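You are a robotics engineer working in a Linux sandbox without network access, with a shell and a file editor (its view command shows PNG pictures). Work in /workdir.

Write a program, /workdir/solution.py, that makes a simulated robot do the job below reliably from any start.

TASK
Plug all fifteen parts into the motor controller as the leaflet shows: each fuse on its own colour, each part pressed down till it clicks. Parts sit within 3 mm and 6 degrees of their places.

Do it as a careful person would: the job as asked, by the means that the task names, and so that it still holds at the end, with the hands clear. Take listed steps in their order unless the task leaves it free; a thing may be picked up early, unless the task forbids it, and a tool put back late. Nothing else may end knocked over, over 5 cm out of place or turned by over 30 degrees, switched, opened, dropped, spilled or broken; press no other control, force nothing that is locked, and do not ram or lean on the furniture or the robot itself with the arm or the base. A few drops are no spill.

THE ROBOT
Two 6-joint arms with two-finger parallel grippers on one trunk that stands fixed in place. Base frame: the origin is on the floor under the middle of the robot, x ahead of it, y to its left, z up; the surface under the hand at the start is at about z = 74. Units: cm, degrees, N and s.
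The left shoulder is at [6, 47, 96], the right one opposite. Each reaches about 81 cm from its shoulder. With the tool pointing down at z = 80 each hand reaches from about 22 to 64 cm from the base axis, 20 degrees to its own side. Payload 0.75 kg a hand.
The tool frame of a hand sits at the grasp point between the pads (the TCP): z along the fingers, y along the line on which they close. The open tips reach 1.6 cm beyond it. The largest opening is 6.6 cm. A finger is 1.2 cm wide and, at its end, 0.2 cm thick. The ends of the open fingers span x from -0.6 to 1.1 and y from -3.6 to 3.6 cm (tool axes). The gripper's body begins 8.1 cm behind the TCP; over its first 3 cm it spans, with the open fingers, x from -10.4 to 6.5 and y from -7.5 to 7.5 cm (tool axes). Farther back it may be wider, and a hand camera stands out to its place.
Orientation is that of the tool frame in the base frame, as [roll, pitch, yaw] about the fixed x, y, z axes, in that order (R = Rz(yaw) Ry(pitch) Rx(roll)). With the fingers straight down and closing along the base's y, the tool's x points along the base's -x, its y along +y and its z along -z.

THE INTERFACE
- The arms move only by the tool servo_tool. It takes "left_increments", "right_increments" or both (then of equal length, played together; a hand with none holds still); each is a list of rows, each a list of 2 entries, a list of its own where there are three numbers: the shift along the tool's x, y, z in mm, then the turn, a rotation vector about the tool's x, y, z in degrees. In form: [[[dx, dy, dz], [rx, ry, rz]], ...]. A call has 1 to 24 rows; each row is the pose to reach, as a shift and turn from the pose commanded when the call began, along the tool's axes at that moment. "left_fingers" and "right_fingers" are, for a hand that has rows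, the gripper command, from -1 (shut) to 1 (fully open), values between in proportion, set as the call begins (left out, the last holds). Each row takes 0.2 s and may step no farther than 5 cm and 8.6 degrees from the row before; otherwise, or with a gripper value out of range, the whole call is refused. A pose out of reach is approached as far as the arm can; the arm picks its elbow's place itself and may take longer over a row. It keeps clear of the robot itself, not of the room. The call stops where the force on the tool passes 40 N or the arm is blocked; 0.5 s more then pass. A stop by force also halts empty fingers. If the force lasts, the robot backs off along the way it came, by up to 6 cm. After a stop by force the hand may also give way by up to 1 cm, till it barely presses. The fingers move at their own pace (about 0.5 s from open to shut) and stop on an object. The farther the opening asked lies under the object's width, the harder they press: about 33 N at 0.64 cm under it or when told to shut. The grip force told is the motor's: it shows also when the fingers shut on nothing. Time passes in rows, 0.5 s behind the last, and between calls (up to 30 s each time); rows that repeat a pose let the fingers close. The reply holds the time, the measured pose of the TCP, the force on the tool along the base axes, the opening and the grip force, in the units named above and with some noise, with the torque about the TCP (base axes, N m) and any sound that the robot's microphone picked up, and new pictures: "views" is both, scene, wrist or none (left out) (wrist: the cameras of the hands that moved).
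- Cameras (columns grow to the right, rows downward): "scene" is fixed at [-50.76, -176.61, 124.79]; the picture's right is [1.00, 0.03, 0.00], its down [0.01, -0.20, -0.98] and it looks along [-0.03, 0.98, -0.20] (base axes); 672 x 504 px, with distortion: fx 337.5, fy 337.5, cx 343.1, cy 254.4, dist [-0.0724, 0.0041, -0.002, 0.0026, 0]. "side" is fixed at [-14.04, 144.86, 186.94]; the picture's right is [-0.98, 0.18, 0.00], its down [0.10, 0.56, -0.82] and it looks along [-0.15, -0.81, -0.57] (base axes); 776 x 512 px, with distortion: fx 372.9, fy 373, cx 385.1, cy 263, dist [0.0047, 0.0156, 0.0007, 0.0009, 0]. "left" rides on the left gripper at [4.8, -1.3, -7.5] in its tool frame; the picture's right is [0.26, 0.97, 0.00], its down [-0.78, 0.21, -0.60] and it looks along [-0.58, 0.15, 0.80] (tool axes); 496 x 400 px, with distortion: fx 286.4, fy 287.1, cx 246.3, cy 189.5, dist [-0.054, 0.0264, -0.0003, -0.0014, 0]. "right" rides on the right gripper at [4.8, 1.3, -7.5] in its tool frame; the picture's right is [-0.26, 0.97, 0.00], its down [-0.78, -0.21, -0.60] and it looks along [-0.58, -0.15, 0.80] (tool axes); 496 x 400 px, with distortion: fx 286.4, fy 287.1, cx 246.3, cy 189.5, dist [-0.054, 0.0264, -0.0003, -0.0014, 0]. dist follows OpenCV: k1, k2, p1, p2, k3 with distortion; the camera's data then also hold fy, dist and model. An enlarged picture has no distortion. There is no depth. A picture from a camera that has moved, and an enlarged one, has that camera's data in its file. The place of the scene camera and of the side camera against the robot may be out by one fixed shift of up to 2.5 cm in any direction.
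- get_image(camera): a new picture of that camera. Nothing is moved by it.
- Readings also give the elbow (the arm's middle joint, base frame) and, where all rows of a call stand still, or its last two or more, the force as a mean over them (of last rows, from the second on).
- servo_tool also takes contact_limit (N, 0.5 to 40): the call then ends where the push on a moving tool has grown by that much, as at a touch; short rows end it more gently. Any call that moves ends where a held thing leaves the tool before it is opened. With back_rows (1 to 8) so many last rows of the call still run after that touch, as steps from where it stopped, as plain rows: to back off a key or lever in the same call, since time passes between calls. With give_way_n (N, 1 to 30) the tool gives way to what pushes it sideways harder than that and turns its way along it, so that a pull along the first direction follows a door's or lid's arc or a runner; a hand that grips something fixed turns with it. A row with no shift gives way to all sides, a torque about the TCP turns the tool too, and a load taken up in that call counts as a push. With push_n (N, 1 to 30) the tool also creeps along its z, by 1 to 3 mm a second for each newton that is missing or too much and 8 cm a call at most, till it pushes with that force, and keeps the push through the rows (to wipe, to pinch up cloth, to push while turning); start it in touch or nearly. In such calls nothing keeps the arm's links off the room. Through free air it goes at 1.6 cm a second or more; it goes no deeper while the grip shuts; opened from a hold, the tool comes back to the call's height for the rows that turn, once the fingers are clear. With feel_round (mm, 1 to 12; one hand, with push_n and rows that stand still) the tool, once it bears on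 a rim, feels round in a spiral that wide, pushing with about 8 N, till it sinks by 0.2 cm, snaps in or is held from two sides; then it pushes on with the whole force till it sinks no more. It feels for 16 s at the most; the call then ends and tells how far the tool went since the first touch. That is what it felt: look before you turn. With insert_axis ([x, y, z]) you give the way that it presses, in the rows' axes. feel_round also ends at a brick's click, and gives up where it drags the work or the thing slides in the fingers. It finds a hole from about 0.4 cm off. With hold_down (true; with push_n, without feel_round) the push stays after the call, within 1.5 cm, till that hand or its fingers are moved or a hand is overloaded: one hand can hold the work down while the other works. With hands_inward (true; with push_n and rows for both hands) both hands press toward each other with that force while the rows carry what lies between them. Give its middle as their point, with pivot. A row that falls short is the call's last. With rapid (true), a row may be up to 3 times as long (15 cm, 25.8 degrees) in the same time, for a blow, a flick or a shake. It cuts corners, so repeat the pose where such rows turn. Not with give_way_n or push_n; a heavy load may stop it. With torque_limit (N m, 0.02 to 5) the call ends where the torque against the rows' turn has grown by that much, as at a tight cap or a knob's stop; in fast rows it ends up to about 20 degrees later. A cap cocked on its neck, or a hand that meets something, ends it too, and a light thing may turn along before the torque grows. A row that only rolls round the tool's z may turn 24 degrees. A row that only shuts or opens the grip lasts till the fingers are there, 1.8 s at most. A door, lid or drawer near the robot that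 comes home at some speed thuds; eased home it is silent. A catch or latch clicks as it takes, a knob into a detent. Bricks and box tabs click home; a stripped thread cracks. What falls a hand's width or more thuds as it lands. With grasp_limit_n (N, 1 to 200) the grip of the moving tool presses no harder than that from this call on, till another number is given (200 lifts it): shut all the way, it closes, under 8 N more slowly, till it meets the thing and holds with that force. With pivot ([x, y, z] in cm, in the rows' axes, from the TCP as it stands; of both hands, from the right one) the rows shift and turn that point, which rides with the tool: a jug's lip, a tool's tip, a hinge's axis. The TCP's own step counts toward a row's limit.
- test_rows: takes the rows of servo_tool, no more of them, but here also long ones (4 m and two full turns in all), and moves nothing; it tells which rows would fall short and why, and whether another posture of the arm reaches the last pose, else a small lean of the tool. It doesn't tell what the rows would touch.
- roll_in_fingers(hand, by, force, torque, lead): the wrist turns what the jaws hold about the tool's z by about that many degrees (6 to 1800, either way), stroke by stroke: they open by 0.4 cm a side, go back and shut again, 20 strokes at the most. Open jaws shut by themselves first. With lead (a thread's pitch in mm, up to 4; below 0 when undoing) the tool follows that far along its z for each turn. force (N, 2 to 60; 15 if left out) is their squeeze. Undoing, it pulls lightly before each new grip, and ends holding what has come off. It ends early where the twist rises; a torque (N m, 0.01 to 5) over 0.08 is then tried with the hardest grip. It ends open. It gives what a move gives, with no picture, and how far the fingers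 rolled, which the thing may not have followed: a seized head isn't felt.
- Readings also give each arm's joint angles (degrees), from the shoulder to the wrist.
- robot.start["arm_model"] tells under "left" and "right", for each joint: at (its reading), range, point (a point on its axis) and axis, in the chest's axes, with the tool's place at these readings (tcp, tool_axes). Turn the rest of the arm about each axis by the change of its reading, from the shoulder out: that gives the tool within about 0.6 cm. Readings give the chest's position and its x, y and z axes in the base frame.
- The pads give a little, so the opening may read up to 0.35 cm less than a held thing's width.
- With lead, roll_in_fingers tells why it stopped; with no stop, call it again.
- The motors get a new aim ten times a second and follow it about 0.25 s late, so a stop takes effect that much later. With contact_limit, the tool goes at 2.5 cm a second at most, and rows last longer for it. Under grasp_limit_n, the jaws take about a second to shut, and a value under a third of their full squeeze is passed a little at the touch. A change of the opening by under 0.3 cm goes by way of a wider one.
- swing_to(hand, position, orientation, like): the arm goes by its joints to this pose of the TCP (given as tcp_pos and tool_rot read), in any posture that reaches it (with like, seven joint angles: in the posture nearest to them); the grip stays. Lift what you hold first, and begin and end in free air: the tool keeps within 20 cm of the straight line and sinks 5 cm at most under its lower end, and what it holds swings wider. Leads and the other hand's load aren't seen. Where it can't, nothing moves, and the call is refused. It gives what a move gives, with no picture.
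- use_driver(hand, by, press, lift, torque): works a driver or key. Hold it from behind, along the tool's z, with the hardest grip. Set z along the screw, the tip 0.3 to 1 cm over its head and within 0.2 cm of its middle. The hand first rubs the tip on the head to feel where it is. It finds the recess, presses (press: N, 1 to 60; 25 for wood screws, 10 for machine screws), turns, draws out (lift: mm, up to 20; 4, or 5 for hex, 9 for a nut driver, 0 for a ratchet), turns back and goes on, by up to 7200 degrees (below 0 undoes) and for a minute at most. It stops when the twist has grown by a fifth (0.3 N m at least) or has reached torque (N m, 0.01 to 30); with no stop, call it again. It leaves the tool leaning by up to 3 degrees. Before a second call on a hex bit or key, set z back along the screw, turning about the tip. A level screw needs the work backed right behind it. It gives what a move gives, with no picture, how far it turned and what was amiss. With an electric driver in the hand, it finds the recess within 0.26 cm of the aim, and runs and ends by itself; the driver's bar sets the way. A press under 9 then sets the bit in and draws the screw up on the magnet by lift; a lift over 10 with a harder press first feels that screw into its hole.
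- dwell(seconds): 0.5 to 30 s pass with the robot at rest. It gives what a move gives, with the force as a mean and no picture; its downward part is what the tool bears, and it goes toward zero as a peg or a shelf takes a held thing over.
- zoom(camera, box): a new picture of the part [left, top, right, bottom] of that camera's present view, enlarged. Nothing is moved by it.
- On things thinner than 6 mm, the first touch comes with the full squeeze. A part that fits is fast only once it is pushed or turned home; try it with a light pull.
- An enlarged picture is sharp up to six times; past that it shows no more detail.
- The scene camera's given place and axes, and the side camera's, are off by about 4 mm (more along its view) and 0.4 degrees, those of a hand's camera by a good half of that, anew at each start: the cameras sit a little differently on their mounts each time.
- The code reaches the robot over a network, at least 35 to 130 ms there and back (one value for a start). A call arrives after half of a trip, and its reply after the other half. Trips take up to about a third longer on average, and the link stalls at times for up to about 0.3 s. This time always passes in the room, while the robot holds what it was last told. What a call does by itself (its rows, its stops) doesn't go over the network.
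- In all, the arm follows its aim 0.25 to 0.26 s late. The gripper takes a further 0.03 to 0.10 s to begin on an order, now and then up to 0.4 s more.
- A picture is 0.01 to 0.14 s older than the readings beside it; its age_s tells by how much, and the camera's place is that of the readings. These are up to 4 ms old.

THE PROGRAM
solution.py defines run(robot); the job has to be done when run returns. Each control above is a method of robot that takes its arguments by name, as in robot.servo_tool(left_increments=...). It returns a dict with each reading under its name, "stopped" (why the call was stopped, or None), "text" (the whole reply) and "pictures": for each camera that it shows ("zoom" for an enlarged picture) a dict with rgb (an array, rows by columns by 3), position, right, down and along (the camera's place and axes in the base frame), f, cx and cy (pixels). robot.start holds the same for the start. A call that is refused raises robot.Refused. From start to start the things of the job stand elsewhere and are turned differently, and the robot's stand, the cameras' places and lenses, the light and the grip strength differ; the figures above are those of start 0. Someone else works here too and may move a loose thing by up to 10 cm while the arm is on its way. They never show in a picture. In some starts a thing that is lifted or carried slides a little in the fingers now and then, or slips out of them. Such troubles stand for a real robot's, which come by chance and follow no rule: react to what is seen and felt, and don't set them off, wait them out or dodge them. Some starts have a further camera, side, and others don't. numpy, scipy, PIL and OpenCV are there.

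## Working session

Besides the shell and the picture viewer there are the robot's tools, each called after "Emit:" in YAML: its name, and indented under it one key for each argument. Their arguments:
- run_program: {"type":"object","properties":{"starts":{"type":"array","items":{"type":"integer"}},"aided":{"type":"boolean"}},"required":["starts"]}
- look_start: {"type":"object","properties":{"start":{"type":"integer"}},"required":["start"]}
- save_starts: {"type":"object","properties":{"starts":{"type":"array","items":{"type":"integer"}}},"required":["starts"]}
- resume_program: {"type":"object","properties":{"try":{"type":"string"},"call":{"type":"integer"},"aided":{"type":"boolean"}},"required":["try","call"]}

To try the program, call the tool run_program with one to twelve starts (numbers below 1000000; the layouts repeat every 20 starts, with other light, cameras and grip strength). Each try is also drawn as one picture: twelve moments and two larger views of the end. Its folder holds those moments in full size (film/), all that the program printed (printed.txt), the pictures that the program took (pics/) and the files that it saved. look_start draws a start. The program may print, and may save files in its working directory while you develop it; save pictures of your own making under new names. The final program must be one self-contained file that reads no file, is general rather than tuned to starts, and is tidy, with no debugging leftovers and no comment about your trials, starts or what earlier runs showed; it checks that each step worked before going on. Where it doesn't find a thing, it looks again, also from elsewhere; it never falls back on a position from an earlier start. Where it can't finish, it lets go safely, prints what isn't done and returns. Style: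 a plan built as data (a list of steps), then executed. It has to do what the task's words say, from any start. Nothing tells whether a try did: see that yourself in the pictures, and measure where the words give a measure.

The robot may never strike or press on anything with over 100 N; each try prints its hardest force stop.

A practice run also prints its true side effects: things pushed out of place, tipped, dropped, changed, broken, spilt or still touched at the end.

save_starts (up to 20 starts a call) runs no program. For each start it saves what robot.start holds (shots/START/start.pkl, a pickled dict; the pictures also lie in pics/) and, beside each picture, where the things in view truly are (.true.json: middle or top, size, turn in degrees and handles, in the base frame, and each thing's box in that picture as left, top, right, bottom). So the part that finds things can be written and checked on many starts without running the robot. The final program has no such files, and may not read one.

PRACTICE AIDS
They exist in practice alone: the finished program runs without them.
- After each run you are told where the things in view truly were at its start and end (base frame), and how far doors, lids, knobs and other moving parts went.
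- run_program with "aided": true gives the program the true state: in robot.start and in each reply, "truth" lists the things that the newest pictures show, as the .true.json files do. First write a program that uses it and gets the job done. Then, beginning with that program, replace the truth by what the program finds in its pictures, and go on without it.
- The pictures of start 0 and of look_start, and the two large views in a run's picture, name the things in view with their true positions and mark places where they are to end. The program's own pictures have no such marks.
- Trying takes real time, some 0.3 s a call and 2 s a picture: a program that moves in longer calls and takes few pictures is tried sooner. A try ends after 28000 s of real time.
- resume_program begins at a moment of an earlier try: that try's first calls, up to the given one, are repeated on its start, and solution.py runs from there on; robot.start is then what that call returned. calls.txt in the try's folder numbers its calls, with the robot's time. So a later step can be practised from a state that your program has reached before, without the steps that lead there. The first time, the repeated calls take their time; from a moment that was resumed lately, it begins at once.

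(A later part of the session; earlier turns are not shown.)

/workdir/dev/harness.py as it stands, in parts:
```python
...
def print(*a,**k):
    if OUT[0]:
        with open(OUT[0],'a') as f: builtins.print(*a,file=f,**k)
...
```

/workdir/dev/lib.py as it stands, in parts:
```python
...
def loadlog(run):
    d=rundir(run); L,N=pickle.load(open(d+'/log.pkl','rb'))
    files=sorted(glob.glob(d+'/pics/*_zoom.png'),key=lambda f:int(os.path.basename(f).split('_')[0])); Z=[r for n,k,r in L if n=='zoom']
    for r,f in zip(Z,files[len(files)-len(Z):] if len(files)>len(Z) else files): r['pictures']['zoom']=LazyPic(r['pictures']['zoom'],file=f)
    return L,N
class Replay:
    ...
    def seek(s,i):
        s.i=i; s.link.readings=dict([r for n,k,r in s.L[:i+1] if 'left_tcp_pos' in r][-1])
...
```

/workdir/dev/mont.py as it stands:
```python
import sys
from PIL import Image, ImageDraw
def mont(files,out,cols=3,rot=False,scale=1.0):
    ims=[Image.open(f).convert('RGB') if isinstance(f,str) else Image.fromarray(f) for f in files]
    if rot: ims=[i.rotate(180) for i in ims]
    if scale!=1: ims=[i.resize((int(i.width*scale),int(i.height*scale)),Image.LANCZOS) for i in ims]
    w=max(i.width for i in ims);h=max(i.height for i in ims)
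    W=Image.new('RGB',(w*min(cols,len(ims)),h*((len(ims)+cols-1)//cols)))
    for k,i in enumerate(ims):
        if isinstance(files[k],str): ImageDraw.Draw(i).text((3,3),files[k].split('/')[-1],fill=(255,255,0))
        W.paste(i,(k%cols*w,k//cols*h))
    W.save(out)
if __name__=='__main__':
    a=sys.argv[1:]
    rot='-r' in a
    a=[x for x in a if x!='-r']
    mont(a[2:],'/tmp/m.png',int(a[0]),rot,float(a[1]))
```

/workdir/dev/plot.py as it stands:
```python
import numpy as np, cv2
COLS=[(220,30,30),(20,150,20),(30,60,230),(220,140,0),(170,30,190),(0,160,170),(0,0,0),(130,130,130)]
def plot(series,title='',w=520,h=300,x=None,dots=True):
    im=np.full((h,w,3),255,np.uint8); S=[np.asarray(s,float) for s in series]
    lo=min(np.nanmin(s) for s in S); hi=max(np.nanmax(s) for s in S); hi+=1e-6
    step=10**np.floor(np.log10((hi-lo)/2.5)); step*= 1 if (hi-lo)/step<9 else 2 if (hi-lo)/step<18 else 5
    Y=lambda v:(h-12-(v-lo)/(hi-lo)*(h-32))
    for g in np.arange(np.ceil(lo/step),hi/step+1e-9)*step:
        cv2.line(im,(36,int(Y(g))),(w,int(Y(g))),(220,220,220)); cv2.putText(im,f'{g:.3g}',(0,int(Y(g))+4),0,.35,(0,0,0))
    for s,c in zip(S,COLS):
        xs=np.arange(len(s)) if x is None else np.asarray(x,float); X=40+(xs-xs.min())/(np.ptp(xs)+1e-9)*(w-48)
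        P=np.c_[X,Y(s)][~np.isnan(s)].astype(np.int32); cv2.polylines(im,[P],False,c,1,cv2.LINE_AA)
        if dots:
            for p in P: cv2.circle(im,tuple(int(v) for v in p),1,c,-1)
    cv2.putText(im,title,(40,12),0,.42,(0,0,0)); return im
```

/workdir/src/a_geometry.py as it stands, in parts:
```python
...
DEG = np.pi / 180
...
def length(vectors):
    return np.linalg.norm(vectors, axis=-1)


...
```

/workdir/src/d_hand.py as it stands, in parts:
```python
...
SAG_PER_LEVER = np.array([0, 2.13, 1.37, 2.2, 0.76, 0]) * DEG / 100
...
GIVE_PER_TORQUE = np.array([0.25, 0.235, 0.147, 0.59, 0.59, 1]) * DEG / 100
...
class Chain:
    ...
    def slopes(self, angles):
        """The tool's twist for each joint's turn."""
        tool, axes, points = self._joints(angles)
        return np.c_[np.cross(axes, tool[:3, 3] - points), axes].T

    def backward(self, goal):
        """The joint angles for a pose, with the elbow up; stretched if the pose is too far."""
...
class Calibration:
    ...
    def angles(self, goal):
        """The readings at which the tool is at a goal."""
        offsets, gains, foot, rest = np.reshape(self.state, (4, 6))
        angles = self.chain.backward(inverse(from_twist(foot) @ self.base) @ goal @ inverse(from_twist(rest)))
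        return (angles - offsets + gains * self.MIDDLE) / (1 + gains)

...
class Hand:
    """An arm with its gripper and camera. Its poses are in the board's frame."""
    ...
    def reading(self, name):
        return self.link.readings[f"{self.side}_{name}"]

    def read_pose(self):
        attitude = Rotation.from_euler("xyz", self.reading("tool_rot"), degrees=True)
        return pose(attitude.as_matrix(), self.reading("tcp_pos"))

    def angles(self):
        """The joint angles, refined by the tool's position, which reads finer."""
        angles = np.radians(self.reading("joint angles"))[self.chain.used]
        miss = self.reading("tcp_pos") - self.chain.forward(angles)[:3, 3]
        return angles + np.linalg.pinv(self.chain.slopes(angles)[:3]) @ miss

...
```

Emit:
run_program:
  starts: [1,2,3,4]

```text
start 1: the program ran to its end; ended at 165 s after 159 calls; force stops 0; side effects: none; picture: runs/016_start1/film.png
truly, at the start (base frame, cm): processor module middle [49.0, -24.3, 76.1], turned -90.0 degrees; display module middle [63.0, 24.5, 76.2], turned -90.0 degrees; terminal plug middle [63.0, -17.3, 76.5], turned -90.0 degrees; terminal plug middle [63.0, -22.6, 76.5], turned -90.0 degrees; terminal plug middle [63.0, -27.9, 76.5], turned -90.0 degrees; plug-in relay middle [49.0, 25.0, 77.3], turned -90.0 degrees; plug-in relay middle [49.0, 17.5, 77.3], turned -90.0 degrees; encoder knob middle [63.0, 17.0, 76.8], turned -90.0 degrees; encoder knob middle [49.0, -17.3, 76.8], turned -90.0 degrees; cup carrier middle [52.5, 59.5, 76.9], turned -90.0 degrees; red patch lead middle [44.8, -58.8, 74.3]; cup practice board middle [56.0, 61.0, 75.5], turned -90.0 degrees; red patch plug middle [54.9, -63.3, 74.6], turned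 -90.0 degrees; small black lid middle [47.5, 44.7, 75.8], turned -90.0 degrees; carrier handle middle [66.5, 59.5, 81.1], turned -90.0 degrees; red patch plug middle [54.9, -54.3, 74.6], turned -90.0 degrees
truly, at the end (base frame, cm): processor module middle [49.0, -24.3, 76.1], turned -90.0 degrees; display module middle [63.0, 24.5, 76.2], turned -90.0 degrees; terminal plug middle [63.0, -17.3, 76.5], turned -90.0 degrees; terminal plug middle [63.0, -22.6, 76.5], turned -90.0 degrees; terminal plug middle [63.0, -27.9, 76.5], turned -90.0 degrees; plug-in relay middle [49.0, 25.0, 77.3], turned -90.0 degrees; plug-in relay middle [49.0, 17.5, 77.3], turned -90.0 degrees; encoder knob middle [63.0, 17.0, 76.8], turned -90.0 degrees; encoder knob middle [49.0, -17.3, 76.8], turned -90.0 degrees; controller main board middle [55.0, -0.5, 76.7], turned -90.0 degrees; controller kit board middle [56.0, -0.5, 75.0], turned -90.0 degrees; small black lid middle [46.8, 35.4, 75.8], turned -90.0 degrees; small black lid middle [58.5, 35.6, 75.8], turned -90.0 degrees; small black lid middle [47.5, 44.7, 75.8], turned -90.0 degrees; controller leaflet middle [82.8, 4.9, 87.3], turned -90.0 degrees; small black lid middle [59.0, 45.0, 75.8], turned -90.0 degrees
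calls 160 real 276 cpu 5 clicks 0

start 2: the program ran to its end; ended at 167 s after 159 calls; force stops 0; side effects: none; picture: runs/016_start2/film.png
truly, at the start (base frame, cm): processor module middle [49.0, -24.3, 76.1], turned -90.0 degrees; display module middle [63.0, 24.5, 76.2], turned -90.0 degrees; terminal plug middle [63.0, -17.3, 76.5], turned -90.0 degrees; terminal plug middle [63.0, -22.6, 76.5], turned -90.0 degrees; terminal plug middle [63.0, -27.9, 76.5], turned -90.0 degrees; plug-in relay middle [49.0, 25.0, 77.3], turned -90.0 degrees; plug-in relay middle [49.0, 17.5, 77.3], turned -90.0 degrees; red fuse middle [56.0, -22.6, 76.2], turned -90.0 degrees; blue fuse middle [56.0, -27.9, 76.2], turned -90.0 degrees; yellow fuse middle [56.0, -17.3, 76.2], turned -90.0 degrees; encoder knob middle [63.0, 17.0, 76.8], turned -90.0 degrees; encoder knob middle [49.0, -17.3, 76.8], turned -90.0 degrees; cup carrier middle [52.5, 59.5, 76.9], turned -90.0 degrees; cup practice board middle [56.0, 61.0, 75.5], turned -90.0 degrees; carrier handle middle [66.5, 59.5, 81.1], turned -90.0 degrees; small black lid middle [47.5, 44.7, 75.8], turned -90.0 degrees
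truly, at the end (base frame, cm): processor module middle [49.0, -24.3, 76.1], turned -90.0 degrees; display module middle [63.0, 24.5, 76.2], turned -90.0 degrees; terminal plug middle [63.0, -17.3, 76.5], turned -90.0 degrees; terminal plug middle [63.0, -22.6, 76.5], turned -90.0 degrees; terminal plug middle [63.0, -27.9, 76.5], turned -90.0 degrees; plug-in relay middle [49.0, 25.0, 77.3], turned -90.0 degrees; plug-in relay middle [49.0, 17.5, 77.3], turned -90.0 degrees; red fuse middle [56.0, -22.6, 76.2], turned -90.0 degrees; blue fuse middle [56.0, -27.9, 76.2], turned -90.0 degrees; yellow fuse middle [56.0, -17.3, 76.2], turned -90.0 degrees; encoder knob middle [63.0, 17.0, 76.8], turned -90.0 degrees; encoder knob middle [49.0, -17.3, 76.8], turned -90.0 degrees; controller main board middle [55.0, -0.5, 76.7], turned -90.0 degrees; controller kit board middle [56.0, -0.5, 75.0], turned -90.0 degrees; black patch plug middle [54.9, -39.8, 74.6], turned -90.0 degrees; black patch lead middle [44.8, -44.3, 74.3]
calls 160 real 273 cpu 5 clicks 0

start 3: the program ran to its end; ended at 168 s after 159 calls; force stops 0; side effects: none; picture: runs/016_start3/film.png
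truly, at the start (base frame, cm): processor module middle [49.0, -24.3, 76.1], turned -90.0 degrees; display module middle [63.0, 24.5, 76.2], turned -90.0 degrees; driver module middle [56.0, 26.9, 76.4], turned -90.0 degrees; driver module middle [56.0, 21.6, 76.4], turned -90.0 degrees; driver module middle [56.0, 16.3, 76.4], turned -90.0 degrees; terminal plug middle [63.0, -17.3, 76.5], turned -90.0 degrees; terminal plug middle [63.0, -22.6, 76.5], turned -90.0 degrees; terminal plug middle [63.0, -27.9, 76.5], turned -90.0 degrees; plug-in relay middle [49.0, 25.0, 77.3], turned -90.0 degrees; plug-in relay middle [49.0, 17.5, 77.3], turned -90.0 degrees; red fuse middle [56.0, -22.6, 76.2], turned -90.0 degrees; blue fuse middle [56.0, -27.9, 76.2], turned -90.0 degrees; yellow fuse middle [56.0, -17.3, 76.2], turned -90.0 degrees; encoder knob middle [63.0, 17.0, 76.8], turned -90.0 degrees; encoder knob middle [49.0, -17.3, 76.8], turned -90.0 degrees; controller main board middle [55.0, -0.5, 76.7], turned -90.0 degrees
truly, at the end (base frame, cm): processor module middle [49.0, -24.3, 76.1], turned -90.0 degrees; display module middle [63.0, 24.5, 76.2], turned -90.0 degrees; driver module middle [56.0, 26.9, 76.4], turned -90.0 degrees; driver module middle [56.0, 21.6, 76.4], turned -90.0 degrees; driver module middle [56.0, 16.3, 76.4], turned -90.0 degrees; terminal plug middle [63.0, -17.3, 76.5], turned -90.0 degrees; terminal plug middle [63.0, -22.6, 76.5], turned -90.0 degrees; terminal plug middle [63.0, -27.9, 76.5], turned -90.0 degrees; plug-in relay middle [49.0, 25.0, 77.3], turned -90.0 degrees; plug-in relay middle [49.0, 17.5, 77.3], turned -90.0 degrees; red fuse middle [56.0, -22.6, 76.2], turned -90.0 degrees; blue fuse middle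 [56.0, -27.9, 76.2], turned -90.0 degrees; yellow fuse middle [56.0, -17.3, 76.2], turned -90.0 degrees; encoder knob middle [63.0, 17.0, 76.8], turned -90.0 degrees; encoder knob middle [49.0, -17.3, 76.8], turned -90.0 degrees; controller main board middle [55.0, -0.5, 76.7], turned -90.0 degrees
calls 160 real 293 cpu 5 clicks 0

start 4: the program ran to its end; ended at 161 s after 159 calls; force stops 0; side effects: none; picture: runs/016_start4/film.png
truly, at the start (base frame, cm): processor module middle [49.0, -24.3, 76.1], turned -90.0 degrees; display module middle [63.0, 24.5, 76.2], turned -90.0 degrees; driver module middle [56.0, 26.9, 76.4], turned -90.0 degrees; driver module middle [56.0, 21.6, 76.4], turned -90.0 degrees; driver module middle [56.0, 16.3, 76.4], turned -90.0 degrees; terminal plug middle [63.0, -17.3, 76.5], turned -90.0 degrees; terminal plug middle [63.0, -22.6, 76.5], turned -90.0 degrees; terminal plug middle [63.0, -27.9, 76.5], turned -90.0 degrees; plug-in relay middle [49.0, 25.0, 77.3], turned -90.0 degrees; plug-in relay middle [49.0, 17.5, 77.3], turned -90.0 degrees; red fuse middle [56.0, -22.6, 76.2], turned -90.0 degrees; blue fuse middle [56.0, -27.9, 76.2], turned -90.0 degrees; yellow fuse middle [56.0, -17.3, 76.2], turned -90.0 degrees; encoder knob middle [63.0, 17.0, 76.8], turned -90.0 degrees; encoder knob middle [49.0, -17.3, 76.8], turned -90.0 degrees; controller main board middle [55.0, -0.5, 76.7], turned -90.0 degrees
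truly, at the end (base frame, cm): processor module middle [49.0, -24.3, 76.1], turned -90.0 degrees; display module middle [63.0, 24.5, 76.2], turned -90.0 degrees; driver module middle [56.0, 26.9, 76.4], turned -90.0 degrees; driver module middle [56.0, 21.6, 76.4], turned -90.0 degrees; driver module middle [56.0, 16.3, 76.4], turned -90.0 degrees; terminal plug middle [63.0, -17.3, 76.5], turned -90.0 degrees; terminal plug middle [63.0, -22.6, 76.5], turned -90.0 degrees; terminal plug middle [63.0, -27.9, 76.5], turned -90.0 degrees; plug-in relay middle [49.0, 25.0, 77.3], turned -90.0 degrees; plug-in relay middle [49.0, 17.5, 77.3], turned -90.0 degrees; red fuse middle [56.0, -22.6, 76.2], turned -90.0 degrees; yellow fuse middle [56.0, -17.3, 76.2], turned -90.0 degrees; encoder knob middle [63.0, 17.0, 76.8], turned -90.0 degrees; encoder knob middle [49.0, -17.3, 76.8], turned -90.0 degrees; controller main board middle [55.0, -0.5, 76.7], turned -90.0 degrees; controller kit board middle [56.0, -0.5, 75.0], turned -90.0 degrees
calls 160 real 268 cpu 5 clicks 0
```

```bash
cd /workdir && cat > /tmp/a.py <<'E'
exec(open('/workdir/dev/lib.py').read())
for run in ('016/1','016/3'):
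    L,NT=loadlog(run); R=Replay(L); side='right' if run[-1] in '14' else 'left'; h=Hand(R.link,side); print(run, NT[0]['q']/DEG)
    for n in NT[:30]:
        J=h.chain.slopes(n['q'])[:3]; lev=length(J.T)*10; R.seek(n['call'])
        print(n['call'],n['tag'],n['style'],'want',np.round((n['d']*lev)[[0,1,3,4]],1),'got',np.round(((n['q1']-n['q'])*lev)[:5],1))
E
python3 /tmp/a.py | sed 's/  */ /g'; grep reg runs/016_start1/out.txt | tail -32 | awk '{printf "%s ", $0; if(NR%2==0)print ""}' | sed 's/  */ /g'
```

```text
016/1 [ 46.67 65.66 39.14 -44.38 49.66 67.8 ]
25 w 0 want [ 0. 0. -0. -0.7] got [-0.3 2.7 3.9 -0.5 -1.8]
27 b 0 want [-1.1 0. 0. 0.6] got [-2.6 0.3 4.5 -0. 0.6]
28 w 1 want [ 0. 0. -0.8 -3.2] got [-0.4 -0.1 -3.4 -0.6 -2.2]
29 b 1 want [2.2 0. 0. 0.5] got [ 1. 0.2 -0.7 0.3 0.4]
31 w 2 want [ 0. 0. 0.3 -0.3] got [ 0.3 -0.2 -2.1 0.8 0.8]
32 b 2 want [0.5 0. 0. 0.1] got [ 0.2 -0.2 -2.7 0.2 0.9]
33 s 2 want [0. 2. 0. 0.] got [ 0.1 2.9 -0.6 -0.2 0.7]
34 s 2 want [0. 2. 0. 0.] got [-0.1 2.7 1.7 -0.8 -0.3]
35 s 2 want [0. 4.1 0. 0. ] got [ 0.3 5.3 2.3 -0.5 -0.6]
37 s 2 want [ 0. -8.2 0. 0. ] got [-0.2 -8.3 -1.8 -0.3 -0.5]
40 w 0 want [0. 0. 2.4 1.8] got [ 0. 0.3 -0.2 2.4 2.3]
42 b 0 want [ 0.6 0. 0. -0.4] got [ 1.8 0.8 -5.5 0.8 0.7]
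43 w 1 want [ 0. 0. -1.1 1.2] got [ 0. -1. 6.9 -1.6 0.7]
44 b 1 want [-0.1 0. 0. -0.3] got [ 0.3 -0.4 2.7 -0.2 0.2]
46 w 2 want [ 0. 0. -1.6 -1.8] got [-0. -0.7 0.5 -2.2 -1.3]
47 b 2 want [-1.5 0. 0. -3.5] got [-0.6 0.5 -3.5 0. -1.8]
48 s 2 want [0. 2. 0. 0.] got [-0. 2.1 -0.8 -0.5 0.2]
49 s 2 want [0. 2. 0. 0.] got [-0.1 1.6 0.4 -0. -0. ]
50 s 2 want [0. 4.1 0. 0. ] got [-0.2 3.7 -0.2 0.3 0.6]
52 s 2 want [ 0. -8.2 0. 0. ] got [ 0.1 -11.3 0.4 0.3 0.4]
55 w 0 want [0. 0. 3.7 5.1] got [-0.1 1.4 -6.3 4.6 6.9]
57 b 0 want [-1.1 0. 0. -1.1] got [-2.3 -0.1 -5.1 1.7 0.7]
58 w 1 want [ 0. 0. -0.3 -1. ] got [-0.7 0.5 -4.4 0. -0. ]
59 b 1 want [-2.1 0. 0. -0.6] got [-4.6 0.9 -6.2 0.5 0.5]
61 w 2 want [0. 0. 5.8 0.1] got [-0.3 -0.6 -1. 6.3 0.7]
62 b 2 want [0.5 0. 0. 0.1] got [-0. 0. 1.4 -0. -0.1]
63 s 2 want [0. 2. 0. 0.] got [ 0.5 7.5 -2.6 0. 0.6]
64 s 2 want [0. 2. 0. 0.] got [ 0. 4.1 0.9 -0.6 -0.7]
65 s 2 want [0. 4.1 0. 0. ] got [ 0.1 6.4 0.5 -0.5 0.1]
67 s 2 want [ 0. -8.2 0. 0. ] got [-0.2 -6.6 -0.3 1.1 1.1]
016/3 [ 49.74 66.23 33.33 -25.5 58.69 60.9 ]
25 w 0 want [ 0. 0. -2.4 -3.9] got [ 0. 3.4 1.3 -2.4 -3.9]
27 b 0 want [-0.7 0. 0. 0.8] got [-0.8 0.5 5.2 -0.1 0.4]
28 w 1 want [ 0. 0. 0. -0.1] got [-0.2 0.7 0.7 0.9 -1.5]
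29 b 1 want [1.2 0. 0. 1.7] got [ 0.4 1. 1.9 -0.3 1.3]
31 w 2 want [ 0. 0. -1.8 2.2] got [-0.1 -0.6 2.2 -1.8 1.3]
32 b 2 want [-0.3 0. 0. -3.1] got [ 0. 0.8 -0.4 0.3 -4.3]
33 s 2 want [0. 2.1 0. 0. ] got [-0. 1.3 3.7 -0.6 -1.8]
34 s 2 want [0. 2.1 0. 0. ] got [ 0.4 1.5 0.7 -0.3 -0.8]
35 s 2 want [0. 4.1 0. 0. ] got [ 0.9 7.5 -4.9 -0.3 1.6]
37 s 2 want [ 0. -8.3 0. 0. ] got [ 0.1 -7.3 -3.8 0. 1.4]
40 w 0 want [ 0. 0. 0.2 -1.6] got [-0.3 0.6 0.1 0.3 -1.8]
42 b 0 want [0.6 0. 0. 0.1] got [ 0.3 -0.4 -2.2 0. 1.1]
43 w 1 want [ 0. 0. -1. -0.9] got [-0.2 -0.9 -6.8 0.2 0.6]
44 b 1 want [-1. 0. 0. 0.4] got [-0.9 0.5 -0.6 0.1 0.5]
46 w 2 want [ 0. 0. -0.4 2.4] got [-0.1 -0.8 -0.2 -1.2 2.9]
47 b 2 want [ 0.8 0. 0. -1. ] got [ 0.7 0.4 4. -0. -2.3]
48 s 2 want [0. 2. 0. 0.] got [ 0.1 1.8 8.1 -0.6 -1.7]
49 s 2 want [0. 2.1 0. 0. ] got [ 0.3 4.8 2. -0.9 -0.1]
50 s 2 want [0. 4.1 0. 0. ] got [-0.1 14.6 -9.5 0. 3.3]
52 s 2 want [ 0. -8.3 0. 0. ] got [-0.1 -2.2 -7.4 -0. 2.1]
55 w 0 want [ 0. 0. -0.3 -0.5] got [-0.1 0.8 -0.4 -0.3 -0.2]
57 b 0 want [-1.7 0. 0. -2.7] got [-3. 1.5 3.4 0.9 -2.4]
58 w 1 want [0. 0. 0.7 0.1] got [-0.1 0.5 -0.6 0.6 0.4]
59 b 1 want [ 1.6 0. 0. -0.5] got [ 0.7 -0.3 -1.1 0.3 -1.2]
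61 w 2 want [ 0. 0. -1.1 -0.5] got [ 1. -1.3 -2. -0.9 0.5]
62 b 2 want [-0.2 0. 0. 0.8] got [-0.3 1. 4.2 0.3 -0.4]
63 s 2 want [0. 2.1 0. 0. ] got [ 0.2 1. 3.4 -0.6 -1.6]
64 s 2 want [0. 2.1 0. 0. ] got [-0.1 1.7 6.2 -0.6 -2.4]
65 s 2 want [0. 4.1 0. 0. ] got [ 0.3 2. 2.2 -0.3 -0.7]
67 s 2 want [ 0. -8.3 0. 0. ] got [ -0.5 -10.2 0. 0.3 0.1]
41 reg r 0.87 722 [-0.02 0.01 -0.02 0.02 -0.03 -0.03] 45 reg r 0.87 739 [ 0.02 -0.02 0.01 0.06 -0.01 0.01] 
51 reg r 0.86 716 [-0.02 0.02 0. -0.04 0.03 0.04] 53 reg r 0.87 691 [ 0.02 0.01 0.01 -0.02 -0.01 -0.03] 
56 reg r 0.88 736 [-0.02 -0.03 0.07 -0.03 0.01 -0.08] 60 reg r 0.87 572 [ 0. 0.04 -0.08 0. -0.03 0.05] 
66 reg r 0.87 753 [ 0.01 -0.03 -0.03 0.08 0.07 0.06] 68 reg r 0.88 736 [-0. 0.01 0.06 -0.04 -0.09 0.01] 
71 reg r 0.88 738 [ 0.04 0. 0.01 0.01 -0.03 -0.05] 75 reg r 0.87 740 [-0.07 -0.04 -0.02 -0.1 0.08 -0.05] 
81 reg r 0.86 737 [ 0.05 0.01 -0.03 0.12 0.01 0.07] 83 reg r 0.87 737 [-0.03 0.02 -0.01 -0.07 0.01 -0.08] 
86 reg r 0.87 736 [0.01 0. 0.04 0.01 0. 0.06] 90 reg r 0.88 717 [ 0.03 -0. -0.03 0.05 -0.04 -0. ] 
96 reg r 0.85 735 [-0.02 -0.01 -0. 0.02 0.08 -0.04] 98 reg r 0.86 715 [ 0. 0.02 0.01 0. -0.06 0.06] 
101 reg r 0.88 736 [-0. -0. -0.01 0.03 0.03 -0.08] 105 reg r 0.86 704 [-0.02 -0.01 0.01 -0.16 -0.03 0.03] 
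111 reg r 0.87 739 [-0. 0.01 -0.02 0.14 0.01 -0. ] 113 reg r 0.87 707 [ 0. 0.02 0.04 -0.13 -0.03 0.05] 
116 reg r 0.88 730 [ 0.01 -0.01 -0.04 0.05 0.01 0. ] 120 reg r 0.89 720 [ 0. 0. 0. -0. 0. -0.03] 
126 reg r 0.86 747 [ 0.02 -0.03 0.01 0.15 0.05 -0. ] 128 reg r 0.87 715 [-0.03 -0. 0.01 -0.1 0. -0.04] 
131 reg r 0.86 738 [ 0.01 0.03 0.01 -0.04 -0.04 0.03] 135 reg r 0.87 682 [-0.01 -0.01 -0.01 -0.05 -0.01 0.02] 
141 reg r 0.87 709 [ 0.02 -0. 0.01 0.12 -0.05 0.03] 143 reg r 0.88 706 [-0.03 0. -0.01 -0.07 0.03 -0.06] 
146 reg r 0.87 748 [ 0.01 -0.02 0.02 -0.02 0.02 0.01] 150 reg r 0.87 736 [ 0. 0.01 0.01 0.05 -0.02 -0.03] 
156 reg r 0.86 731 [ 0. -0.01 -0.02 0.03 0.01 0.02] 158 reg r 0.86 704 [-0.03 0.02 0.03 0.01 -0.01 -0.03] 
```

```bash
cd /workdir && cat > /tmp/a.py <<'E'
exec(open('/workdir/dev/lib.py').read())
for run in ('016/1',):
    L,NT=loadlog(run); R=Replay(L); side='right' if run[-1] in '14' else 'left'; h=Hand(R.link,side); print(run, NT[0]['q']/DEG, h.chain.upper,h.chain.fore,h.chain.hand,h.chain.crook/DEG)
    for n in NT[:32]:
        R.seek(n['call']); q=h.angles(); raw=np.radians(h.reading('joint angles'))[h.chain.used]; J=h.chain.slopes(q)
        tau=-J.T@np.r_[h.reading('wrist_force'),np.array(h.reading('wrist_torque'))*100]
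        qa=h.chain.backward(n['aim']); qp=h.chain.backward(h.read_pose())
        print(n['call'],n['tag'],n['style'],'raw-pose',(raw-qp)[[1,2,4]]/DEG,'aim-q-sag',((qa-q-J[2]*SAG_PER_LEVER)/DEG)[:5],'tau*give',(tau*GIVE_PER_TORQUE/DEG)[:5],'moved',((q-n['q'])/DEG)[2].round(2))
E
python3 /tmp/a.py | sed 's/  */ /g'; cat dev/lag2.py
```

```text
016/1 [ 46.67 65.66 39.14 -44.38 49.66 67.8 ] 30.588360531417834 30.004008065839667 19.978657638755287 11.213267067024123
25 w 0 raw-pose [ 0.03 -0.09 -0.02] aim-q-sag [ 0.02 -0.21 -0.55 0.03 0.1 ] tau*give [-0.7 -0.19 0.39 -0.08 2.1 ] moved 0.5
27 b 0 raw-pose [ 0.08 -0.19 0.14] aim-q-sag [-0.03 -0.02 -0.63 0.03 0.24] tau*give [ 0.22 -0.8 -0.42 -0.27 -0.74] moved 0.58
28 w 1 raw-pose [-0.07 0.18 -0.13] aim-q-sag [ 0.02 0.02 0.39 -0.27 -0.48] tau*give [ 0.26 -0.2 -0.18 -0.11 -0.69] moved -0.43
29 b 1 raw-pose [ 0.02 -0.08 0.08] aim-q-sag [ 0.23 -0.01 0.04 -0.08 0.28] tau*give [ 0.06 -0.32 -0.15 -0.06 -0.13] moved -0.09
31 w 2 raw-pose [ 0.05 -0.14 0.07] aim-q-sag [-0.03 0.03 0.22 0.01 -0.51] tau*give [ 0.39 -0.5 -0.42 -0.15 -1.21] moved -0.27
32 b 2 raw-pose [ 0.09 -0.17 0.17] aim-q-sag [ 0.17 0.03 0.3 -0.07 -0.01] tau*give [-0.12 -0.06 0.11 0.05 0.65] moved -0.34
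33 s 2 raw-pose [-0.02 -0. 0.02] aim-q-sag [-0.02 0.97 0.03 0.12 -0.18] tau*give [ 0.2 0.44 0. 0.08 -0.74] moved -0.08
34 s 2 raw-pose [-0.07 0.01 -0.03] aim-q-sag [ 0. 0.98 -0.27 0.32 0.11] tau*give [-0.25 0.65 0.31 0.16 0.5 ] moved 0.22
35 s 2 raw-pose [ 0.05 -0.11 0.05] aim-q-sag [-0.03 0.93 -0.35 0.22 0.19] tau*give [ 0.62 -0.05 -0.45 -0.08 -2. ] moved 0.3
37 s 2 raw-pose [-0.01 0.05 -0.01] aim-q-sag [ 0.01 -1. 0.19 0.13 0.16] tau*give [-0.91 -0.31 0.44 -0.01 2.55] moved -0.23
40 w 0 raw-pose [ 0.03 -0.11 0.08] aim-q-sag [-0.01 -0.01 -0.03 0.19 0.09] tau*give [-0.01 -0.29 -0.12 -0.05 -0.04] moved -0.02
42 b 0 raw-pose [ 0.04 -0.05 0.04] aim-q-sag [ 0.04 -0.05 0.67 -0.26 -0.5 ] tau*give [ 0.46 -0.36 -0.41 -0.1 -1.48] moved -0.72
43 w 1 raw-pose [-0.07 0.18 -0.14] aim-q-sag [-0.01 0.09 -0.96 0.03 0.38] tau*give [-0.17 -0.54 -0.07 -0.25 0.59] moved 0.9
44 b 1 raw-pose [ 0.16 -0.29 0.15] aim-q-sag [-0.19 0.05 -0.4 0.11 -0.36] tau*give [-0.13 -0.32 -0.07 -0.13 0.16] moved 0.35
46 w 2 raw-pose [ 0.04 -0.12 0.1 ] aim-q-sag [-0.01 0.07 -0.11 0.04 -0.33] tau*give [ 0.02 -0.24 0.01 -0.08 0.32] moved 0.06
47 b 2 raw-pose [ 0.17 -0.31 0.13] aim-q-sag [-0.24 -0.03 0.41 0.01 -0.68] tau*give [ 0.25 -0.44 -0.41 -0.2 -1.27] moved -0.45
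48 s 2 raw-pose [ 0.02 -0.11 0.04] aim-q-sag [-0.01 1.03 0.06 0.22 -0.03] tau*give [-0.19 0.62 0.21 0.09 0.04] moved -0.11
49 s 2 raw-pose [ 0.13 -0.16 0.12] aim-q-sag [-0. 1.07 -0.1 0.04 0.03] tau*give [ 0.28 0.22 -0.16 -0.04 -1.06] moved 0.05
50 s 2 raw-pose [ 0.06 -0.01 0.04] aim-q-sag [ 0. 1.06 -0.02 -0.07 -0.15] tau*give [ 0.46 -0.12 -0.36 0. -1.55] moved -0.02
52 s 2 raw-pose [ 0.09 -0.29 0.22] aim-q-sag [-0.02 -0.76 -0.1 -0.09 -0.09] tau*give [-0.62 -0.64 0.09 -0.19 1.55] moved 0.05
55 w 0 raw-pose [-0.13 0.21 -0.14] aim-q-sag [-0.01 -0.1 0.77 -0.09 -0.29] tau*give [ 0.49 -0.31 -0.4 -0.05 -1.48] moved -0.81
57 b 0 raw-pose [ 0.08 -0.05 -0.07] aim-q-sag [-0.06 0.03 0.62 -0.58 -0.71] tau*give [ 0.3 -0.29 -0.38 -0.1 -1.49] moved -0.66
58 w 1 raw-pose [ 0.09 -0.15 0.02] aim-q-sag [ 0.05 -0.02 0.53 -0.29 -0.46] tau*give [ 0.48 -0.23 -0.34 -0.13 -1.38] moved -0.58
59 b 1 raw-pose [ 0.1 -0.32 0.22] aim-q-sag [ 0.05 -0.06 0.76 -0.16 -0.52] tau*give [-0.03 -0.29 -0.21 -0.1 -0.67] moved -0.81
61 w 2 raw-pose [-0.04 0.09 -0.1 ] aim-q-sag [0.01 0.07 0.07 0.03 0.07] tau*give [-0.29 0.05 0.23 0.1 1.04] moved -0.13
62 b 2 raw-pose [0.01 0.01 0.01] aim-q-sag [ 0.18 0.01 -0.24 0.03 0.29] tau*give [-0.16 -0.12 0.07 0.02 0.58] moved 0.18
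63 s 2 raw-pose [ 0.07 -0.23 0.08] aim-q-sag [-0.05 0.6 0.28 0.01 -0.14] tau*give [ 0.68 -0.1 -0.45 -0.05 -2.14] moved -0.34
64 s 2 raw-pose [-0.17 0.31 -0.17] aim-q-sag [-0.01 0.87 -0.18 0.23 0.24] tau*give [-0.24 0.49 0.31 0.09 0.77] moved 0.12
65 s 2 raw-pose [ 0.12 -0.22 0.07] aim-q-sag [-0.02 0.85 -0.13 0.22 -0.01] tau*give [ 0.56 -0.3 -0.54 -0.13 -2.21] moved 0.07
67 s 2 raw-pose [ 0.01 -0.11 0.09] aim-q-sag [ 0. -1.14 -0.02 -0.37 -0.29] tau*give [-0.13 -1.09 -0.28 -0.33 0.33] moved -0.04
70 w 0 raw-pose [ 0.07 -0.13 -0.03] aim-q-sag [ 0.01 -0. 0.51 -0.3 -0.12] tau*give [ 0.35 -0.31 -0.41 -0.12 -1.53] moved -0.56
72 b 0 raw-pose [-0.02 -0.05 0.02] aim-q-sag [ 0.21 -0.05 0.89 -0.17 -0.5 ] tau*give [0.1 0.08 0.05 0.08 0.03] moved -0.94
exec(open('/workdir/dev/lib.py').read())
D=[d for d in pickle.load(open('/tmp/lag.pkl','rb')) if d['tag']!='far']
np.set_printoptions(precision=3)
def pred(p,d,j):
    z=d['J'][2,j]/100; c=p[0]*z+p[3]; b=p[1]+p[2]*abs(z); q=d['q0'][j]/DEG
    for qc in d['qs'][1:,j]/DEG: q=np.clip(q,qc-c-b,qc-c+b)
    return q
P=[];E=[]
for j in range(6):
    r=least_squares(lambda p:np.r_[[pred(p,d,j)-d['q'][j]/DEG for d in D],p*[.01,.01,.1,100]],[[0,2,1,1,1,0][j],.2,0,0],loss='soft_l1',f_scale=.2); print(j,r.x,r.fun[:-4].std()); E.append(r.fun[:-4])
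E=np.array(E).T*DEG; X=np.array([d['J'][:3]@e for d,e in zip(D,E)])*10; tag=np.array([d['tag'] for d in D]); nn=np.array([d['n'] for d in D]); el=np.array([d['q'][2] for d in D])/DEG
for t in dict.fromkeys(tag): print(t,X[tag==t].std(0),[X[(tag==t)&(nn==n)].mean(0).round(1) for n in (5,6,7,8)])
for a,b in ((0,30),(30,50),(50,80),(80,150)): s=(el>a)&(el<b); print(a,s.sum(),X[s].std(0),X[s&(tag=='peck')].std(0))
```

```bash
cd /workdir && cat > /tmp/a.py <<'E'
exec(open('/workdir/dev/lib.py').read())
for run in ('016/1','016/3'):
    L,NT=loadlog(run); R=Replay(L); side='right' if run[-1] in '14' else 'left'; h=Hand(R.link,side)
    for back in (0,10,14,17,20,23):
        T=[]
        for n in NT:
            R.seek(n['call']); q=h.angles(); J=h.chain.slopes(q); F=np.array(h.reading('wrist_force')); z=h.read_pose()[:3,2]
            T.append(-J.T@np.r_[F,np.array(h.reading('wrist_torque'))*100+np.cross(-back*z,F)]/100)
        T=np.array(T); D=np.sign([n['d'] for n in NT]); print(back,T.std(0),[np.corrcoef(T[:,j],D[:,j])[0,1].round(2) for j in (0,1,3,4)])
    for n in NT[:24]:
        R.seek(n['call']); q=h.angles(); J=h.chain.slopes(q); F=np.array(h.reading('wrist_force')); z=h.read_pose()[:3,2]
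        tau=-J.T@np.r_[F,np.array(h.reading('wrist_torque'))*100+np.cross(-20*z,F)]/100
        if run=='016/1': print(n['call'],n['tag'],n['style'],'aim-q',((h.chain.backward(n['aim'])-q-J[2]*SAG_PER_LEVER)/DEG)[:5],'tau',tau[:5],'moved',((q-n['q'])/DEG)[:5])
E
python3 /tmp/a.py | sed 's/  */ /g'
```

```text
0 [1.49 1.59 1.83 0.22 1.99 0.07] [np.float64(-0.04), np.float64(0.73), np.float64(0.26), np.float64(0.24)]
10 [0.83 1.63 1.13 0.12 0.95 0.07] [np.float64(0.0), np.float64(0.91), np.float64(0.47), np.float64(0.3)]
14 [0.58 1.75 0.89 0.1 0.55 0.07] [np.float64(0.05), np.float64(0.92), np.float64(0.57), np.float64(0.38)]
17 [0.41 1.87 0.74 0.1 0.28 0.07] [np.float64(0.11), np.float64(0.91), np.float64(0.59), np.float64(0.53)]
20 [0.3 2. 0.64 0.11 0.23 0.07] [np.float64(0.22), np.float64(0.89), np.float64(0.52), np.float64(0.39)]
23 [0.3 2.16 0.62 0.13 0.47 0.07] [np.float64(0.28), np.float64(0.87), np.float64(0.43), np.float64(0.06)]
25 w 0 aim-q [ 0.02 -0.21 -0.55 0.03 0.1 ] tau [-0.23 -3.47 -0.04 -0.12 -0.22] moved [-0.03 0.22 0.5 -0.2 -0.5 ]
27 b 0 aim-q [-0.03 -0.02 -0.63 0.03 0.24] tau [ 0.01 -1.97 -1.46 0.09 0.28] moved [-0.22 0.02 0.58 -0.01 0.17]
28 w 1 aim-q [ 0.02 0.02 0.39 -0.27 -0.48] tau [ 0.46 -0.12 -0.54 -0.11 -0.25] moved [-0.03 -0.01 -0.43 -0.21 -0.63]
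29 b 1 aim-q [ 0.23 -0.01 0.04 -0.08 0.28] tau [-0.06 -0.86 -0.49 0.12 0.31] moved [ 0.09 0.02 -0.09 0.1 0.1 ]
31 w 2 aim-q [-0.03 0.03 0.22 0.01 -0.51] tau [ 0.07 -0.2 -0.96 0.11 0.32] moved [ 0.03 -0.01 -0.27 0.31 0.24]
32 b 2 aim-q [ 0.17 0.03 0.3 -0.07 -0.01] tau [ 0.14 -0.97 0.03 0.06 0.15] moved [ 0.02 -0.01 -0.34 0.09 0.26]
33 s 2 aim-q [-0.02 0.97 0.03 0.12 -0.18] tau [ 0.07 2.4 0.55 -0.11 -0.3 ] moved [ 0.01 0.24 -0.08 -0.09 0.2 ]
34 s 2 aim-q [ 0. 0.98 -0.27 0.32 0.11] tau [-0.36 1.74 1.12 -0.11 -0.26] moved [-0.01 0.22 0.22 -0.3 -0.09]
35 s 2 aim-q [-0.03 0.93 -0.35 0.22 0.19] tau [ 0.03 2.49 -0.34 0.02 0.28] moved [ 0.02 0.44 0.3 -0.2 -0.17]
37 s 2 aim-q [ 0.01 -1. 0.19 0.13 0.16] tau [-0.48 -4.5 -0.21 0.1 -0.28] moved [-0.02 -0.68 -0.23 -0.11 -0.14]
40 w 0 aim-q [-0.01 -0.01 -0.03 0.19 0.09] tau [-0.23 -0.82 -0.4 0.15 0.33] moved [ 0. 0.03 -0.02 0.9 0.66]
42 b 0 aim-q [ 0.04 -0.05 0.67 -0.26 -0.5 ] tau [ 0.13 0.59 -0.7 0.1 0.19] moved [ 0.15 0.06 -0.72 0.29 0.2 ]
43 w 1 aim-q [-0.01 0.09 -0.96 0.03 0.38] tau [-0.08 -2.65 -0.8 -0.08 0.26] moved [ 0. -0.08 0.9 -0.6 0.19]
44 b 1 aim-q [-0.19 0.05 -0.4 0.11 -0.36] tau [-0.22 -1.51 -0.59 0.02 -0.1 ] moved [ 0.02 -0.04 0.35 -0.09 0.07]
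46 w 2 aim-q [-0.01 0.07 -0.11 0.04 -0.33] tau [ 0.55 -1.5 -0.44 -0.1 -0.16] moved [-0. -0.06 0.06 -0.8 -0.36]
47 b 2 aim-q [-0.24 -0.03 0.41 0.01 -0.68] tau [-0.4 -0.03 -0.94 0.08 0.07] moved [-0.05 0.04 -0.45 0.01 -0.52]
48 s 2 aim-q [-0.01 1.03 0.06 0.22 -0.03] tau [-0.59 2.19 0.99 -0.13 -0.31] moved [-0. 0.17 -0.11 -0.2 0.05]
49 s 2 aim-q [-0. 1.07 -0.1 0.04 0.03] tau [-0.29 2.36 0.33 -0.09 0.24] moved [-0. 0.13 0.05 -0.01 -0.01]
50 s 2 aim-q [ 0. 1.06 -0.02 -0.07 -0.15] tau [-0.06 1.64 -0.32 0.16 0.26] moved [-0.01 0.31 -0.02 0.09 0.17]
52 s 2 aim-q [-0.02 -0.76 -0.1 -0.09 -0.09] tau [-0.68 -4.2 -0.89 0.13 0.19] moved [ 0.01 -0.93 0.05 0.11 0.11]
55 w 0 aim-q [-0.01 -0.1 0.77 -0.09 -0.29] tau [ 0.25 0.76 -0.61 0.11 0.2 ] moved [-0. 0.11 -0.81 1.7 1.98]
57 b 0 aim-q [-0.06 0.03 0.62 -0.58 -0.71] tau [-0.29 0.67 -0.68 0.11 -0.14] moved [-0.19 -0.01 -0.66 0.6 0.2 ]
58 w 1 aim-q [ 0.05 -0.02 0.53 -0.29 -0.46] tau [ 0.3 0.97 -0.4 -0.1 0.2 ] moved [-0.06 0.04 -0.58 0.01 -0. ]
59 b 1 aim-q [ 0.05 -0.06 0.76 -0.16 -0.52] tau [-0.58 -0.43 -0.67 0.13 -0.29] moved [-0.38 0.08 -0.81 0.19 0.15]
0 [1.39 2.03 3.08 0.22 2.92 0.05] [np.float64(0.07), np.float64(0.27), np.float64(0.39), np.float64(-0.0)]
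10 [0.77 1.53 1.72 0.13 1.37 0.05] [np.float64(0.13), np.float64(0.8), np.float64(0.51), np.float64(0.03)]
14 [0.54 1.65 1.22 0.11 0.75 0.05] [np.float64(0.18), np.float64(0.91), np.float64(0.56), np.float64(0.07)]
17 [0.4 1.86 0.89 0.09 0.31 0.05] [np.float64(0.24), np.float64(0.92), np.float64(0.58), np.float64(0.21)]
20 [0.32 2.13 0.68 0.09 0.26 0.05] [np.float64(0.3), np.float64(0.9), np.float64(0.54), np.float64(0.3)]
23 [0.36 2.45 0.7 0.1 0.69 0.05] [np.float64(0.27), np.float64(0.86), np.float64(0.45), np.float64(0.13)]
```

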